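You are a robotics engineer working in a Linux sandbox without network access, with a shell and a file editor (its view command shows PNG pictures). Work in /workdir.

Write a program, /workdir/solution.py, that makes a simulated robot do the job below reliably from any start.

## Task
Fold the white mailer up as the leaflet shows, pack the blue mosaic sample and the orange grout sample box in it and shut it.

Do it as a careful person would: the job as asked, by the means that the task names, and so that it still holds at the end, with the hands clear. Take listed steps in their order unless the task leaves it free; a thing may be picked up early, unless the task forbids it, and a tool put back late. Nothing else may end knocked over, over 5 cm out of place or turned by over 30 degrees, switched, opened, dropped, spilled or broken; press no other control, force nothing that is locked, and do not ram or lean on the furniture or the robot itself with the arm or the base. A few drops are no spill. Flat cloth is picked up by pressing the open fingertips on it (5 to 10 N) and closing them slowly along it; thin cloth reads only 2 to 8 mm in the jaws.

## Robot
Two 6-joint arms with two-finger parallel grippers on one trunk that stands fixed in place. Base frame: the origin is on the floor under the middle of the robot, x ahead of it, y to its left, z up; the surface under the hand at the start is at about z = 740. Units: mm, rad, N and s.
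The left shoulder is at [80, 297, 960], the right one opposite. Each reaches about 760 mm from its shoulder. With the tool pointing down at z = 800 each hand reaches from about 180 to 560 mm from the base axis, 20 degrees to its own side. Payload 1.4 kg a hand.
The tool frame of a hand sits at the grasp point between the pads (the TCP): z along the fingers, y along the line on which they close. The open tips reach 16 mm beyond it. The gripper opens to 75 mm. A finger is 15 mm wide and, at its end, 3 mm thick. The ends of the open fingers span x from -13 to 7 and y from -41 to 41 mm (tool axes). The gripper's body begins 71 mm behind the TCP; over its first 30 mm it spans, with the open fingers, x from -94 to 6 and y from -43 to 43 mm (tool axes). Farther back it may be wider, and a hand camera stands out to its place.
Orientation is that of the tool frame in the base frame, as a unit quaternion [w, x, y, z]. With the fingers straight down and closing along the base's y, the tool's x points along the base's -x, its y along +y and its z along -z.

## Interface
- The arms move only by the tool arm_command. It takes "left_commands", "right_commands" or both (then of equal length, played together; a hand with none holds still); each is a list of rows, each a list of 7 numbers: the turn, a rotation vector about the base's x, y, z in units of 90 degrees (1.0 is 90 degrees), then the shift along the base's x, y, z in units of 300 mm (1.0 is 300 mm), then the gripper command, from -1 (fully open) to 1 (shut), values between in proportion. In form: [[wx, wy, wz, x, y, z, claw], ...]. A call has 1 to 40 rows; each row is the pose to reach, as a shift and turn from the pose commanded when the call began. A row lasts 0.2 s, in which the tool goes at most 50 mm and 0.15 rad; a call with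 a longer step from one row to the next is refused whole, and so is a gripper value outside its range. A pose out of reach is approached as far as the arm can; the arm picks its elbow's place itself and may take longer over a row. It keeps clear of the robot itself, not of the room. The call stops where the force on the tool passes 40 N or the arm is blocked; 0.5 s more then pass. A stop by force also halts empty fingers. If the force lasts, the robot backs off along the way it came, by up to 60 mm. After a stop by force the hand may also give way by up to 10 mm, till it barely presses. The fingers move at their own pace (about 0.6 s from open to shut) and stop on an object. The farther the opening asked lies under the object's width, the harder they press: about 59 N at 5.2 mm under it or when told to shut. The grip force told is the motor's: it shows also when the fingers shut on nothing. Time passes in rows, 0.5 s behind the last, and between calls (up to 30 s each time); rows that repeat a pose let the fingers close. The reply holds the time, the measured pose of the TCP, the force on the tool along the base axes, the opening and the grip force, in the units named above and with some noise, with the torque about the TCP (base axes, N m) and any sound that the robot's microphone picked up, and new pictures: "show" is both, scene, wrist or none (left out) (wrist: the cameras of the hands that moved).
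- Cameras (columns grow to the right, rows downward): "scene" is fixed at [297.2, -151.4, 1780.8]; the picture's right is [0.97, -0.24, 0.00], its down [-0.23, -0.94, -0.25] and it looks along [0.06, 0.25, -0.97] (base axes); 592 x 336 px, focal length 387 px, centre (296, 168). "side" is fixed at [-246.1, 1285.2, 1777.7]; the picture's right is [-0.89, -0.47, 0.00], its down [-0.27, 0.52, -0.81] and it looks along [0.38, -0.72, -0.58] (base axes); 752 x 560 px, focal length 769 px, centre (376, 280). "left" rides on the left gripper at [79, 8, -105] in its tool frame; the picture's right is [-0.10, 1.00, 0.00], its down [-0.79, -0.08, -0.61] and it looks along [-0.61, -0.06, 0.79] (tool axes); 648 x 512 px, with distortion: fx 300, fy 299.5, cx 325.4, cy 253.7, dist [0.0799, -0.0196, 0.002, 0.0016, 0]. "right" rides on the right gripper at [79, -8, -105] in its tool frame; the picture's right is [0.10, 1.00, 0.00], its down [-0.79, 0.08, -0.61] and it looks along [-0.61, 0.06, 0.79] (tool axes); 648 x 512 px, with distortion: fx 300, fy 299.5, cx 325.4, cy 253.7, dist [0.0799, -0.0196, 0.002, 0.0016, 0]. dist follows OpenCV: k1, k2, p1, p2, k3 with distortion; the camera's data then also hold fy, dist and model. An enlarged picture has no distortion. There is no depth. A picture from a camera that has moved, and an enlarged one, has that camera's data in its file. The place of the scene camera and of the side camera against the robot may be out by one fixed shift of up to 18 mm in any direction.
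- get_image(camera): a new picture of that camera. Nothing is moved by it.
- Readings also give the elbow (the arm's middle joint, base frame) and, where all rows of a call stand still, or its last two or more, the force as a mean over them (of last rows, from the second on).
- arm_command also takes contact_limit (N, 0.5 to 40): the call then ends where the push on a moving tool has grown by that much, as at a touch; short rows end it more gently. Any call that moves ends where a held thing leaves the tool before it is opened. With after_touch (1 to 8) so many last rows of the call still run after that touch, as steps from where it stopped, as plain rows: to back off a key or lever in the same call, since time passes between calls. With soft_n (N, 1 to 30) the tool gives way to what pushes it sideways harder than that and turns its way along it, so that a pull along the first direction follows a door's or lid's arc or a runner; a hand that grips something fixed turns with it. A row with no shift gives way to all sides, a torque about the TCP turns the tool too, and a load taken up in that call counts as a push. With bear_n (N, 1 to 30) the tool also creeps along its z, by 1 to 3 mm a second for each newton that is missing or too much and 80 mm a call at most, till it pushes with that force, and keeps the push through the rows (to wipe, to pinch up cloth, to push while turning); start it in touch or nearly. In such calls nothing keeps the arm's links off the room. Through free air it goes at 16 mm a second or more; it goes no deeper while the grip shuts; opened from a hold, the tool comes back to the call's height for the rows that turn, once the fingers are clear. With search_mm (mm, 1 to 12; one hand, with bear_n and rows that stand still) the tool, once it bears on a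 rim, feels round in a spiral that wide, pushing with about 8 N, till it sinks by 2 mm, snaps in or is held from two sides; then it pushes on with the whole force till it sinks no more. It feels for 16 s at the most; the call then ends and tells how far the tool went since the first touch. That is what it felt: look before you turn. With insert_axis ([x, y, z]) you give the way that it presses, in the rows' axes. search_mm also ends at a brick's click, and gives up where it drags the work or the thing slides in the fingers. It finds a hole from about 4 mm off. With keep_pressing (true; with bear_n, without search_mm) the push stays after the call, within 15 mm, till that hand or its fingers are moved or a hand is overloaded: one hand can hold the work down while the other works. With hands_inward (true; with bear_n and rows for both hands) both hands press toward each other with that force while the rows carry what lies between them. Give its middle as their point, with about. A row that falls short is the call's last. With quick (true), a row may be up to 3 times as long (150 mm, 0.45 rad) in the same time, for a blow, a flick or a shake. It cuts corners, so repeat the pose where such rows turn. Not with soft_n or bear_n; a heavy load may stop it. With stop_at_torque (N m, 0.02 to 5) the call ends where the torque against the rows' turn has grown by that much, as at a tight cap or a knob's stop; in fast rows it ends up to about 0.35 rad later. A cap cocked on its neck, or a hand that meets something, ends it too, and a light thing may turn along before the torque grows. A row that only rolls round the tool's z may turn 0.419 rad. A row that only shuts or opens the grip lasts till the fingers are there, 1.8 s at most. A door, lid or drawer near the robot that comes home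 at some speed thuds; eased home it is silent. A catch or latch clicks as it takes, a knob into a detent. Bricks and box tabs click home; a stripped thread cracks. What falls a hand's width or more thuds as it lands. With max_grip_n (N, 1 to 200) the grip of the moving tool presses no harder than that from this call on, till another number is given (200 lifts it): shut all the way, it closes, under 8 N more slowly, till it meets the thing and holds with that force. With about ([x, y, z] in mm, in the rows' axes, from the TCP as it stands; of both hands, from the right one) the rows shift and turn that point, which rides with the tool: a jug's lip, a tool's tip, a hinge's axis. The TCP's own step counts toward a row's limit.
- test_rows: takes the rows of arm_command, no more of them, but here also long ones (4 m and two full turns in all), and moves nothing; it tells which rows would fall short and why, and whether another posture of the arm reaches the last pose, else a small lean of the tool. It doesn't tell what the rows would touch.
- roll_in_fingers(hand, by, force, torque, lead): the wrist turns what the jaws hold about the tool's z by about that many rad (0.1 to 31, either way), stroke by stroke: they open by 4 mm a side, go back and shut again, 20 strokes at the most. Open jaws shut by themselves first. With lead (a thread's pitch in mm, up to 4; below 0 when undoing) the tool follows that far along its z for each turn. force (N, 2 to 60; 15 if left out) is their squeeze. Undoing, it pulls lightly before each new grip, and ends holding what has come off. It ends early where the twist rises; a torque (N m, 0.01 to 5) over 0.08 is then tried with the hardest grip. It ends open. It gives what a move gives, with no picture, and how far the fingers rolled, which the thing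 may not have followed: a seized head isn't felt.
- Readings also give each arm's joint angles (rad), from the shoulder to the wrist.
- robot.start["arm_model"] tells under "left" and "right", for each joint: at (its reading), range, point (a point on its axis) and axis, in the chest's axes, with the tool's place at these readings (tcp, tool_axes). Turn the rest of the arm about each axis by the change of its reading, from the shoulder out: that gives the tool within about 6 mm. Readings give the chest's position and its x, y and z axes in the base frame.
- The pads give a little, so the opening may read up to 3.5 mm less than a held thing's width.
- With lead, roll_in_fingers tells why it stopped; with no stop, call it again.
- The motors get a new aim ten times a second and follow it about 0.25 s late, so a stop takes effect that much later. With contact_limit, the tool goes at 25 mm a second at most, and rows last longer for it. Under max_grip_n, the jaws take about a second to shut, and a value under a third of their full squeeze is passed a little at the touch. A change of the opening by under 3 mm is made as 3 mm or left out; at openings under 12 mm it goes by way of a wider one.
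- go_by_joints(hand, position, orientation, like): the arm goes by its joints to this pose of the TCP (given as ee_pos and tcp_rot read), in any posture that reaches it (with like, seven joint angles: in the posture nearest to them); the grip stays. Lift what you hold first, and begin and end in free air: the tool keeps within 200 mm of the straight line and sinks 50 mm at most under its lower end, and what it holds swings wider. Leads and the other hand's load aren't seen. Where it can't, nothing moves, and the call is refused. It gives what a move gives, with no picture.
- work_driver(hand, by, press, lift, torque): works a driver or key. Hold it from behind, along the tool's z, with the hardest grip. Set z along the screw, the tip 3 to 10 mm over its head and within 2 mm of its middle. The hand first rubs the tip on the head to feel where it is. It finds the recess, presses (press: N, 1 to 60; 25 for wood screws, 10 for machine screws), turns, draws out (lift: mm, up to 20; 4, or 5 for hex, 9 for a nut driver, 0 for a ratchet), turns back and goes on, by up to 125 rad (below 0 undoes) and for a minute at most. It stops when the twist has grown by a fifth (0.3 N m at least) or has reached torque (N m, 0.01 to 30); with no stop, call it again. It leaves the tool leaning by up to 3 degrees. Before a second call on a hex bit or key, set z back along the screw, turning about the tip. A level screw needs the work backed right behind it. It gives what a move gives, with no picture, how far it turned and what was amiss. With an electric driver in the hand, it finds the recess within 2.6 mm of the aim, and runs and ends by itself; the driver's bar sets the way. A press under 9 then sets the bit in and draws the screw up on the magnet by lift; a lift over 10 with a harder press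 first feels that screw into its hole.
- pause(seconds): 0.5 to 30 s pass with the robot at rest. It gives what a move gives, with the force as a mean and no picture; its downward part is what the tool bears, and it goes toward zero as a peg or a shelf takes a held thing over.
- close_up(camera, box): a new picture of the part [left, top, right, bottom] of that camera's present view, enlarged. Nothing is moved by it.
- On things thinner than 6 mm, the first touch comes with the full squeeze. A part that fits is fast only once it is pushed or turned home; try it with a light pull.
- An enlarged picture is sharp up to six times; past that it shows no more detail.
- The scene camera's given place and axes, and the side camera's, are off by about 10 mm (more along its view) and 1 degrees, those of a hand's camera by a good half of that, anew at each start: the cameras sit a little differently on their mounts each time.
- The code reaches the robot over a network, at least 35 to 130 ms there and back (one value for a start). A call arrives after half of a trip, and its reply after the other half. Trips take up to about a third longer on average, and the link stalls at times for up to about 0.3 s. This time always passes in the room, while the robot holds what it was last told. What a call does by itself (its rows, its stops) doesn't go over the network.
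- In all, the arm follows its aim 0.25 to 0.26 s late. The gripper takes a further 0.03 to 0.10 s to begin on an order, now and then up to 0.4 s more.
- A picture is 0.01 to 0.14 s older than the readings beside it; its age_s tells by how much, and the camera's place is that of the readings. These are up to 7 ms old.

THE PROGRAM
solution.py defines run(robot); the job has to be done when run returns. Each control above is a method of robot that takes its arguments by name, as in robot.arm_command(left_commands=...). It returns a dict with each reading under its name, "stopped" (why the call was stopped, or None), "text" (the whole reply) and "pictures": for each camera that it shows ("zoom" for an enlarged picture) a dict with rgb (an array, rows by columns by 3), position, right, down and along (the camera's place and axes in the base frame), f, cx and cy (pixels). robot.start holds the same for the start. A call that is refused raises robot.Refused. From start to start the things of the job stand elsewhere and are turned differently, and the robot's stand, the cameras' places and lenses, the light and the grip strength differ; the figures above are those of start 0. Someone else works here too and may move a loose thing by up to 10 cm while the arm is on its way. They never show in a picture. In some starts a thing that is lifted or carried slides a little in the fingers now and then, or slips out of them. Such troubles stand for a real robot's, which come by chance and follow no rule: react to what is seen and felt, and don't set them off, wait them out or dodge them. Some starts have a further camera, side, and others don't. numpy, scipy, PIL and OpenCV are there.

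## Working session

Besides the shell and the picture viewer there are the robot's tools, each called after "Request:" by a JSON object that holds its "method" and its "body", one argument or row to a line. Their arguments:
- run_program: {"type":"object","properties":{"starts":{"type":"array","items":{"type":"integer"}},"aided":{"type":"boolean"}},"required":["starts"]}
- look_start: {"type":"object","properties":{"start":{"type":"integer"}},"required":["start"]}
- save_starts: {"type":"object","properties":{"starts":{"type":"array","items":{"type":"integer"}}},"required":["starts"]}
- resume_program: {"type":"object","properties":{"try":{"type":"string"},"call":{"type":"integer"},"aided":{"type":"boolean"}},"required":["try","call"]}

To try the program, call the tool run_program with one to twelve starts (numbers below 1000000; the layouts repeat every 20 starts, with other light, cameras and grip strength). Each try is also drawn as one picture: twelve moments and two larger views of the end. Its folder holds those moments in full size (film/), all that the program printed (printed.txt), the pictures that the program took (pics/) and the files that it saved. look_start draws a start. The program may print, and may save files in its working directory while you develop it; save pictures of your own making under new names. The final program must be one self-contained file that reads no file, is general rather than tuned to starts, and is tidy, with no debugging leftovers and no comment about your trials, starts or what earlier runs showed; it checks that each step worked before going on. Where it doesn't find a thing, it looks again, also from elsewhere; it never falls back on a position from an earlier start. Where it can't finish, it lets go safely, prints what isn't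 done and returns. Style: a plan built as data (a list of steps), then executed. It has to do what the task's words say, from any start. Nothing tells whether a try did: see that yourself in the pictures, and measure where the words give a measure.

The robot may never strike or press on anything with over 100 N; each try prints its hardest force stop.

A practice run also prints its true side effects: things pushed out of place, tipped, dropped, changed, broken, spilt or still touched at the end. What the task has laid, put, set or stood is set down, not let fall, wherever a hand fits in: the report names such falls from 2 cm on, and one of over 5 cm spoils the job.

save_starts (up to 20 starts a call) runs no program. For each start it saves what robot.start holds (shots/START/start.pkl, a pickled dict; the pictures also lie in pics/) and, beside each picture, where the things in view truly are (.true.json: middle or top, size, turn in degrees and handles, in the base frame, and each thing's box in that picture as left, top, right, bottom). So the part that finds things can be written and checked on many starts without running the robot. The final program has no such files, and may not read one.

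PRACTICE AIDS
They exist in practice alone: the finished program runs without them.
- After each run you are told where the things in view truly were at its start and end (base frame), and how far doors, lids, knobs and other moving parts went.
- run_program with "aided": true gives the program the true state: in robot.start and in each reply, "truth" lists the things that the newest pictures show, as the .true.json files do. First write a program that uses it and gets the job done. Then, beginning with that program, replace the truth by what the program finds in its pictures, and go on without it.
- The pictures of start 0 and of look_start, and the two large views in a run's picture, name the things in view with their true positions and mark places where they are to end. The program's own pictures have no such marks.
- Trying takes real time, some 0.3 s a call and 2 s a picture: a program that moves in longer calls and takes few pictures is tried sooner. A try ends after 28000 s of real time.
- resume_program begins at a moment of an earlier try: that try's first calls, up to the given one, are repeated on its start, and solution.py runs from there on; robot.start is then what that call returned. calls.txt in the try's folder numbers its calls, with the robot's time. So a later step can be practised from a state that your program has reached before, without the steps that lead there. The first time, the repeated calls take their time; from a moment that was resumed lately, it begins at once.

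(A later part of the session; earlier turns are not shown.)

```bash
cd /workdir/dev; ls; wc -l core.py vis.py rig.py calib.py box.py see.py job.py eyes.py folds.py close.py plan.py head.py; cat /tmp/ed.py; cat mk3.sh final.sh
```

```text
apx.py
bak
bak15
box.py
cal.py
calib.py
close.py
core.py
dev2.py
dev3.py
dp.py
draw.py
dry2.py
dry3.py
ev.py
eyes.py
final.sh
folds.py
head.py
job.py
last.sh
lg.sh
mk2.sh
mk3.sh
mock.py
mont.py
o.sh
oc.sh
old
ortho.py
ov.sh
pl.py
plan.py
plan0.py
rig.py
see.py
sv.py
vis.py
wr.py
x1.py
x2.py
x3.py
   128 core.py
    28 vis.py
   245 rig.py
   134 calib.py
   171 box.py
   331 see.py
   185 job.py
   199 eyes.py
   484 folds.py
   299 close.py
   100 plan.py
     1 head.py
  2305 total
def sub(f,a,b,n=1):
    s=open(f).read(); assert s.count(a)>=1,(f,a); s=s.replace(a,b) if n==0 else s.replace(a,b,n); open(f,'w').write(s)
def between(f,a,b,new):
    s=open(f).read(); i=s.index(a); j=s.index(b,i+1) if b else len(s); open(f,'w').write(s[:i]+new+s[j:])
#!/bin/bash
# mk3.sh 'extra python line' [state.pkl]
cd /workdir/dev; cat core.py vis.py rig.py calib.py box.py see.py job.py eyes.py folds.py close.py plan.py dev3.py > /workdir/solution.py; echo "$1" >> /workdir/solution.py
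if [ -n "$2" ]; then python3 -c "
import sys,base64,zlib,pickle
b=open('$2','rb').read(); print('resume at call',pickle.loads(b)['n'],file=sys.stderr); print('STATE=%r'%base64.b64encode(zlib.compress(b)))" >> /workdir/solution.py; fi
python3 -m py_compile /workdir/solution.py
#!/bin/bash
cd /workdir/dev; cat head.py core.py vis.py rig.py calib.py box.py see.py job.py eyes.py folds.py close.py plan.py | grep -v '#dev$' > /workdir/solution.py; python3 -m py_compile /workdir/solution.py
```

```bash
cd /workdir/dev; cat core.py rig.py
```

```text
import math
import re
from collections import namedtuple
from contextlib import suppress
from itertools import product
import numpy as np
import cv2
from scipy.ndimage import map_coordinates
from scipy.spatial.distance import cdist
from scipy.spatial.transform import Rotation

# ---------------------------------------------------------------- geometry

def vec(*a):
    return np.array(a, float)


def unit(v):
    v = np.asarray(v, float)
    return v / np.linalg.norm(v)


def cross(a, b):
    return vec(a[1] * b[2] - a[2] * b[1], a[2] * b[0] - a[0] * b[2], a[0] * b[1] - a[1] * b[0])


def rot(w):
    return cv2.Rodrigues(np.asarray(w, float))[0]


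def rotvec(R):
    return Rotation.from_matrix(R).as_rotvec()


def rx(deg):
    return rot([math.radians(deg), 0, 0])


def ry(deg):
    return rot([0, math.radians(deg), 0])


def rz(deg):
    return rot([0, 0, math.radians(deg)])


def sind(deg):
    return math.sin(math.radians(deg))


def cosd(deg):
    return math.cos(math.radians(deg))


def frame(z, x):
    """Tool axes with the fingers along z and the camera's side toward x."""
    z = unit(z)
    x = unit(np.asarray(x, float) - z * np.dot(x, z))
    return np.column_stack([x, cross(z, x), z])


# ---------------------------------------------------------------- the arms

TIP = 16.0
TABLE = 740.0
SHOULDER = {"left": vec(60, 300, 960), "right": vec(60, -300, 960)}
Q_MIN = vec(-2.58, -1.535, 0.40, -1.535, -1.535, -2.059)
Q_MAX = vec(2.58, 2.059, 3.054, 1.535, 1.535, 2.059)
FLANGE = np.array([[0, 0, 1.0], [0, 1, 0], [-1, 0, 0]])
STIFFNESS = vec(80, 80, 80, 10, 10, 10)
DEAD_BAND = vec(0.0045, 0.014, 0.011, 0.009, 0.009, 0.007)
SAG = vec(0, -0.003, 0, -0.002, -0.001, 0)


def chain(side, q):
    """Fingertip, tool axes, and each joint's point and axis."""
    R = rot([0, 0, q[0]])
    across = R[:, 1]
    shoulder = SHOULDER[side] + 20 * R[:, 0]
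    elbow = shoulder + R @ rot([0, q[1], 0]) @ vec(0, 0, 264)
    wrist = elbow + R @ rot([0, q[1] + q[2] - math.pi / 2, 0]) @ vec(245, 0, 60)
    R = R @ rot([0, q[1] + q[2] + q[3] - math.pi / 2, 0])
    centre, yaw_axis = wrist + 74 * R[:, 0], R[:, 2]
    R = R @ rot([0, 0, q[4]]) @ rot([q[5], 0, 0]) @ FLANGE
    points = np.array([SHOULDER[side], shoulder, elbow, wrist, centre, centre])
    axes = np.array([vec(0, 0, 1), across, across, across, yaw_axis, R[:, 2]])
    return centre + R @ vec(44, 0, 166.3 + TIP), R, points, axes


def solve(side, tip, R):
    """Joint angles that put the fingertip there, or None."""
    w = tip - R @ vec(44, 0, 166.3 + TIP) - SHOULDER[side]
    q1 = math.atan2(w[1], w[0])
    local = rot([0, 0, -q1]) @ R
    q5 = math.asin(np.clip(local[1, 2], -1, 1))
    pitch = math.atan2(-local[2, 2], local[0, 2])
    r, h = math.hypot(w[0], w[1]) - 20 - 74 * math.cos(pitch), w[2] + 74 * math.sin(pitch)
    fore = math.hypot(245, 60)
    c = (r * r + h * h - 264 ** 2 - fore ** 2) / (2 * 264 * fore)
    if abs(c) > 1:
        return None
    bend = math.acos(c)
    q2 = math.atan2(r, h) - math.atan2(fore * math.sin(bend), 264 + fore * math.cos(bend))
    q3 = bend + math.atan2(60, 245)
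    q4 = (pitch - q2 - q3 + 1.5 * math.pi) % (2 * math.pi) - math.pi
    roll = (rot([0, pitch, 0]) @ rot([0, 0, q5])).T @ local @ FLANGE.T
    return vec(q1, q2, q3, q4, q5, math.atan2(roll[2, 1], roll[1, 1]))


def slack(q):
    """How far (rad) a posture is from the nearest joint limit."""
    return -9.0 if q is None else min((q - Q_MIN).min(), (Q_MAX - q).min())


def jacobian(side, q):
    tip, _, points, axes = chain(side, q)
    return np.vstack([np.cross(axes, tip - points).T, axes.T])


def gravity_torque(side, q):
    tip, R, P, A = chain(side, q)
    centres = np.array([(P[1] + P[2]) / 2, (P[2] + P[3]) / 2, (P[3] + P[4]) / 2, P[4], tip + R @ vec(-40, 0, -100)])
    weights = vec(1.47, 0.98, 0.47, 0.4, 0.72) * 9.81e-3
    torque = np.zeros(6)
    for j in range(1, 6):
        arm = weights[j - 1:] @ (centres[j - 1:] - P[j])
        torque[j] = arm[0] * A[j][1] - arm[1] * A[j][0]
    return torque


# ---------------------------------------------------------------- the hands

WIDE = 75.0
ERROR_PRIOR = vec(*[0] * 12, 0.6e-3, 1e-3, 10e-3, 3e-3, 0, 0, 0, 0, -0.006)
ERROR_SIGMA = vec(0.02, 0.02, 0.02, 0.05, 0.05, 0.06, 6, 6, 6, 0.008, 0.008, 0.008,
                  0.5e-3, 1e-3, 3e-3, 3e-3, 2, 2, 1.5, 0.003, 0.003)
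PLAY = vec(0.0025, 0.0006, 0, 0, 0.0012, 0.001)
FLEX = vec(0.06, 0.06, 0.07, 0.08, 0.06, 0.06)


def lead_for(side, q, push):
    """How far the joints' aim has to lie ahead for that push."""
    return jacobian(side, q).T @ push / 1000 * (1 + FLEX) / STIFFNESS


def rows_between(side, q0, q1):
    """How many rows a straight way in the joints needs."""
    fastest = 0
    poses = [chain(side, q0 + (q1 - q0) * t)[:2] for t in np.linspace(0, 1, 9 if np.abs(q1 - q0).max() > 0.1 else 2)]
    for (p0, R0), (p1, R1) in zip(poses, poses[1:]):
        shift = np.linalg.norm(p1 - p0 - TIP * (R1 - R0)[:, 2])
        fastest = max(fastest, shift / 44, np.linalg.norm(rotvec(R1 @ R0.T)) / 0.135)
    return max(1, math.ceil(fastest * (len(poses) - 1)))


class Hand:
    """One arm: its readings, what it was last told, and how its readings err."""

    def __init__(self, side, start):
        self.side = side
        self.error = ERROR_PRIOR.copy()
        self.read(start)
        self.aim = self.q.copy()
        self.way = np.zeros(6)
        self.jaws = min(self.gap, WIDE)
        self.push = np.zeros(6)
        self.goal = self.pose()
        self.pic, (tip, R, _, _) = start["pictures"][side], chain(side, self.q)
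        self.mount = R.T @ (self.pic["position"] - tip), R.T @ axes_of(self.pic)

    def read(self, reply):
        j, s = reply[self.side + "_joint angles"], (-1 if self.side == "left" else 1)
        q = vec(s * j[0], j[1], j[3], j[4], -s * (j[5] - math.pi / 2), s * j[6])
        self.q = q
        self.gap = reply[self.side + "_finger_gap"]
        self.grip = reply[self.side + "_grip_force"]
        self.force = np.array(reply[self.side + "_ft_force"], float)

    def drift(self, q, error):
        return error[:6] + vec(0, *error[12:16], 0) * gravity_torque(self.side, q)

    def model(self, q, give, error):
        """True fingertip pose for these motor angles."""
        tip, R, _, _ = chain(self.side, q + self.drift(q, error) - give)
        tilt, foot = rot([*error[19:21], 0]), SHOULDER[self.side]
        return foot + error[16:19] + tilt @ (tip - foot), tilt @ R

    def lean(self):
        """How far the links trail their motors, by play and by bending under a push."""
        lag = self.aim - self.q
        return PLAY * np.tanh(lag / 0.003) + FLEX * (lag - np.clip(lag, SAG - DEAD_BAND, SAG + DEAD_BAND))

    def pose(self):
        return self.model(self.q, self.lean(), self.error)

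    def felt(self):
        """The force with which the fingertip pushes, as the joints' lag shows it."""
        A = jacobian(self.side, self.q)[:3].T / 1000 / (STIFFNESS * DEAD_BAND)[:, None]
        return np.linalg.solve(A.T @ A + 0.01 * np.eye(3), A.T @ ((self.aim - self.q - SAG) / DEAD_BAND))

    def is_free(self):
        return not self.push.any() and (self.grip < 2 or self.gap < 0.8)

    def lens(self, error):
        return self.mount[0] + error[6:9], rot(error[9:12]) @ self.mount[1]

    def camera(self):
        (tip, R), (p, C) = self.pose(), self.lens(self.error)
        return tip + R @ p, R @ C

    def posture(self, tip, R):
        """Motor angles for a true fingertip pose, or None."""
        tilt, foot = rot([*self.error[19:21], 0]), SHOULDER[self.side]
        q = solve(self.side, foot + tilt.T @ (tip - foot - self.error[16:19]), tilt.T @ R)
        return None if q is None else q - self.drift(q, self.error)

    def rows(self, aims):
        """Rows of an arm command for a list of (joint aim, jaws)."""
        (p0, R0, _, _), rows = chain(self.side, self.aim), []
        for q, jaws in aims:
            p, R, _, _ = chain(self.side, q)
            shift = p - p0 - TIP * (R - R0)[:, 2]
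            rows.append(np.r_[rotvec(R @ R0.T) / (math.pi / 2), shift / 300, np.clip(1 - 2 * jaws / WIDE, -1, 1)].tolist())
        return rows


class Trouble(Exception):
    """Something did not go as meant."""


class Halt(Trouble):
    """A move was cut off."""


class Rig:
    """Both hands, moved along true fingertip paths in spite of soft, sticky joints."""

    def __init__(self, robot):
        self.robot = robot
        self.reply, self.clicks = robot.start, 0
        self.hands = {side: Hand(side, robot.start) for side in SHOULDER}

    def call(self, name, **args):
        try:
            self.reply = getattr(self.robot, name)(**args)
        except self.robot.Refused as refusal:
            raise Trouble("a call was refused: %s" % refusal)
        self.clicks += sum(line.count("click") for line in self.reply["text"].splitlines() if line.startswith("heard"))
        if "left_ee_pos" in self.reply:
            for hand in self.hands.values():
                hand.read(self.reply)
        return self.reply

    def steady(self):
        """Gives both arms their present pose as their aim; a stop leaves the robot with aims that it does not tell."""
        for side, hand in self.hands.items():
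            hand.aim = hand.q.copy()
            position, orientation, like = (list(self.reply[side + key]) for key in ("_ee_pos", "_tcp_rot", "_joint angles"))
            with suppress(Trouble):
                self.call("go_by_joints", hand=side, position=position, orientation=orientation, like=like)

    def send(self, aims, tries=5, **options):
        """Plays lists of (joint aim, jaws), one for each moving hand; a row that falls short or card that slides off does not end them."""
        count = max(len(a) for a in aims.values())
        aims = {s: a + [a[-1]] * (count - len(a)) for s, a in aims.items()}
        steps = {s: [] for s in aims}
        last = {s: self.hands[s].aim for s in aims}
        for k in range(count):
            parts = max(rows_between(s, last[s], a[k][0]) for s, a in aims.items())
            for s, a in aims.items():
                steps[s] += [(last[s] + (a[k][0] - last[s]) * (i + 1) / parts, a[k][1]) for i in range(parts)]
                last[s] = a[k][0]
        total = len(next(iter(steps.values())))
        for first in range(0, total, 40):
            args = {s + "_commands": self.hands[s].rows(a[first:first + 40]) for s, a in steps.items()}
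            reply = self.call("arm_command", **args, **(options if first + 40 >= total else {}))
            halted = reply["stopped"] or next((line for line in reply["text"].splitlines() if "short by" in line), None)
            for s, a in steps.items():
                self.hands[s].aim, self.hands[s].jaws = a[first:first + 40][-1]
            if halted:
                bearing = {s: [(hand.aim, hand.jaws)] for s, hand in self.hands.items() if s not in steps and hand.push.any()}
                self.steady()
                if bearing and tries:
                    self.send(bearing, 0)
                short, row = "short by" in halted, re.search(r"row (\d+)", halted)
                if tries and (short or "left the tool" in halted):
                    done = min(first + int(row[1]) - (not short), total - 1) if row else first
                    return self.send({s: a[done:] for s, a in steps.items()}, tries - 1, **options)
                if short and all(np.linalg.norm(self.hands[s].pose()[0] - self.hands[s].goal[0]) < 25 for s in steps):
                    return
                for s in steps:
                    self.hands[s].goal, self.hands[s].push = self.hands[s].pose(), np.zeros(6)
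                raise Halt(halted)

    def aims_along(self, side, stops, step=30.0, turn=7.0):
        """Joint aims through stops (tip, axes, jaws, push); None keeps the last value."""
        hand = self.hands[side]
        (tip0, R0), jaws, push0 = hand.goal, hand.jaws, hand.push
        q0, out = hand.q, []
        for stop in stops:
            tip, R, jaws, push = [b if a is None else a for a, b in zip([*stop, None, None, None], (tip0, R0, jaws, push0))]
            push, w = np.r_[push, 0, 0, 0, 0, 0][:6], rotvec(R @ R0.T)
            n = max(1, math.ceil(np.linalg.norm(tip - tip0) / step), math.ceil(math.degrees(np.linalg.norm(w)) / turn),
                    math.ceil(np.linalg.norm((push - push0)[:3]) / 4))
            for t in np.arange(1, n + 1) / n:
                q = hand.posture(tip0 + t * (tip - tip0), rot(t * w) @ R0)
                if slack(q) < 0:
                    raise Trouble("the %s hand cannot reach %s" % (side, np.round(tip)))
                hand.way = np.clip(hand.way + (q - q0) / 0.0015, -1, 1)
                free = q + SAG + (DEAD_BAND + PLAY) * hand.way
                lead = lead_for(side, q, push0 + t * (push - push0))
                out.append((np.clip(off_trunk(side, free + lead, jaws, min(27, 15 + 200 * np.abs(lead).max())), Q_MIN, Q_MAX), jaws))
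                q0 = q
            tip0, R0, push0 = tip, R, push
        hand.goal, hand.push = (tip0, R0), push0
        return out

    def move(self, paths, step=30.0, turn=7.0, rest=1, **options):
        aims = {s: self.aims_along(s, stops, step, turn) for s, stops in paths.items()}
        self.send({s: a + [a[-1]] * rest for s, a in aims.items()}, **options)

    def swing(self, side, postures, jaws=None, **options):
        """Goes by the joints through these postures, in free air."""
        hand, aims = self.hands[side], []
        for q0, q in zip([hand.q, *postures], postures):
            hand.way = np.clip((q - q0) / 0.0015, -1, 1)
            aims.append((q + SAG + DEAD_BAND * hand.way, hand.jaws if jaws is None else jaws))
        hand.goal, hand.push = hand.model(postures[-1], PLAY * hand.way, hand.error), np.zeros(6)
        self.send({side: aims + aims[-1:]}, **options)

    def settle(self, *sides, within=1.2, tries=3):
        """Trims the aim of free hands till their tips stand at the goal."""
        for _ in range(tries):
            aims = {}
            for s in sides:
                hand = self.hands[s]
                if np.linalg.norm(hand.pose()[0] - hand.goal[0]) < within:
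                    continue
                miss = hand.posture(*hand.goal) - hand.posture(*hand.pose())
                way = np.sign(miss) * (np.abs(miss) * np.linalg.norm(jacobian(s, hand.q)[:3], axis=0) > 0.4)
                lead = way * np.maximum(way * (hand.aim - hand.q), 0.8 * DEAD_BAND + way * SAG)
                hand.way = np.where(way == 0, hand.way, way)
                aims[s] = [(np.clip(np.where(way == 0, hand.aim, hand.q + miss + lead), Q_MIN, Q_MAX), hand.jaws)] * 2
            if not aims:
                return
            self.send(aims)

    def track(self, side, stops, most=8.0, **options):
        """Goes through the stops one by one, and pushes harder, by most newtons at most, where the tip falls behind."""
        hand, extra = self.hands[side], np.zeros(6)
        for tip, R, jaws, push in stops:
            self.move({side: [(tip, R, jaws, np.r_[push, 0, 0, 0][:6] + extra)]}, **{"rest": 0, **options})
            J = jacobian(side, hand.q)[:3]
            extra[:3] += np.linalg.solve(J / STIFFNESS @ J.T / 1000 + 0.8 * np.eye(3), hand.goal[0] - hand.pose()[0])
            extra *= most / max(most, np.linalg.norm(extra))
            self.peek("track %s" % np.round(extra[:3], 1), side)  #dev

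    def anchor(self, side):
        """Takes the place where the hand stands as its goal."""
        hand = self.hands[side]
        hand.goal, hand.way = hand.pose(), np.zeros(6)

    def touch(self, side, way, far, force=5.0, step=1.5):
        """Feels along way till the tip meets something; returns whether it did."""
        hand = self.hands[side]
        start, R = hand.goal
        for k in range(1, int(far / step) + 1):
            before = hand.pose()[0]
            self.move({side: [(start + way * step * k, R)]}, rest=0)
            if k > 1 and hand.felt() @ way > force and (hand.pose()[0] - before) @ way < 0.5 * step:
                self.anchor(side)
                return True
        return False
```

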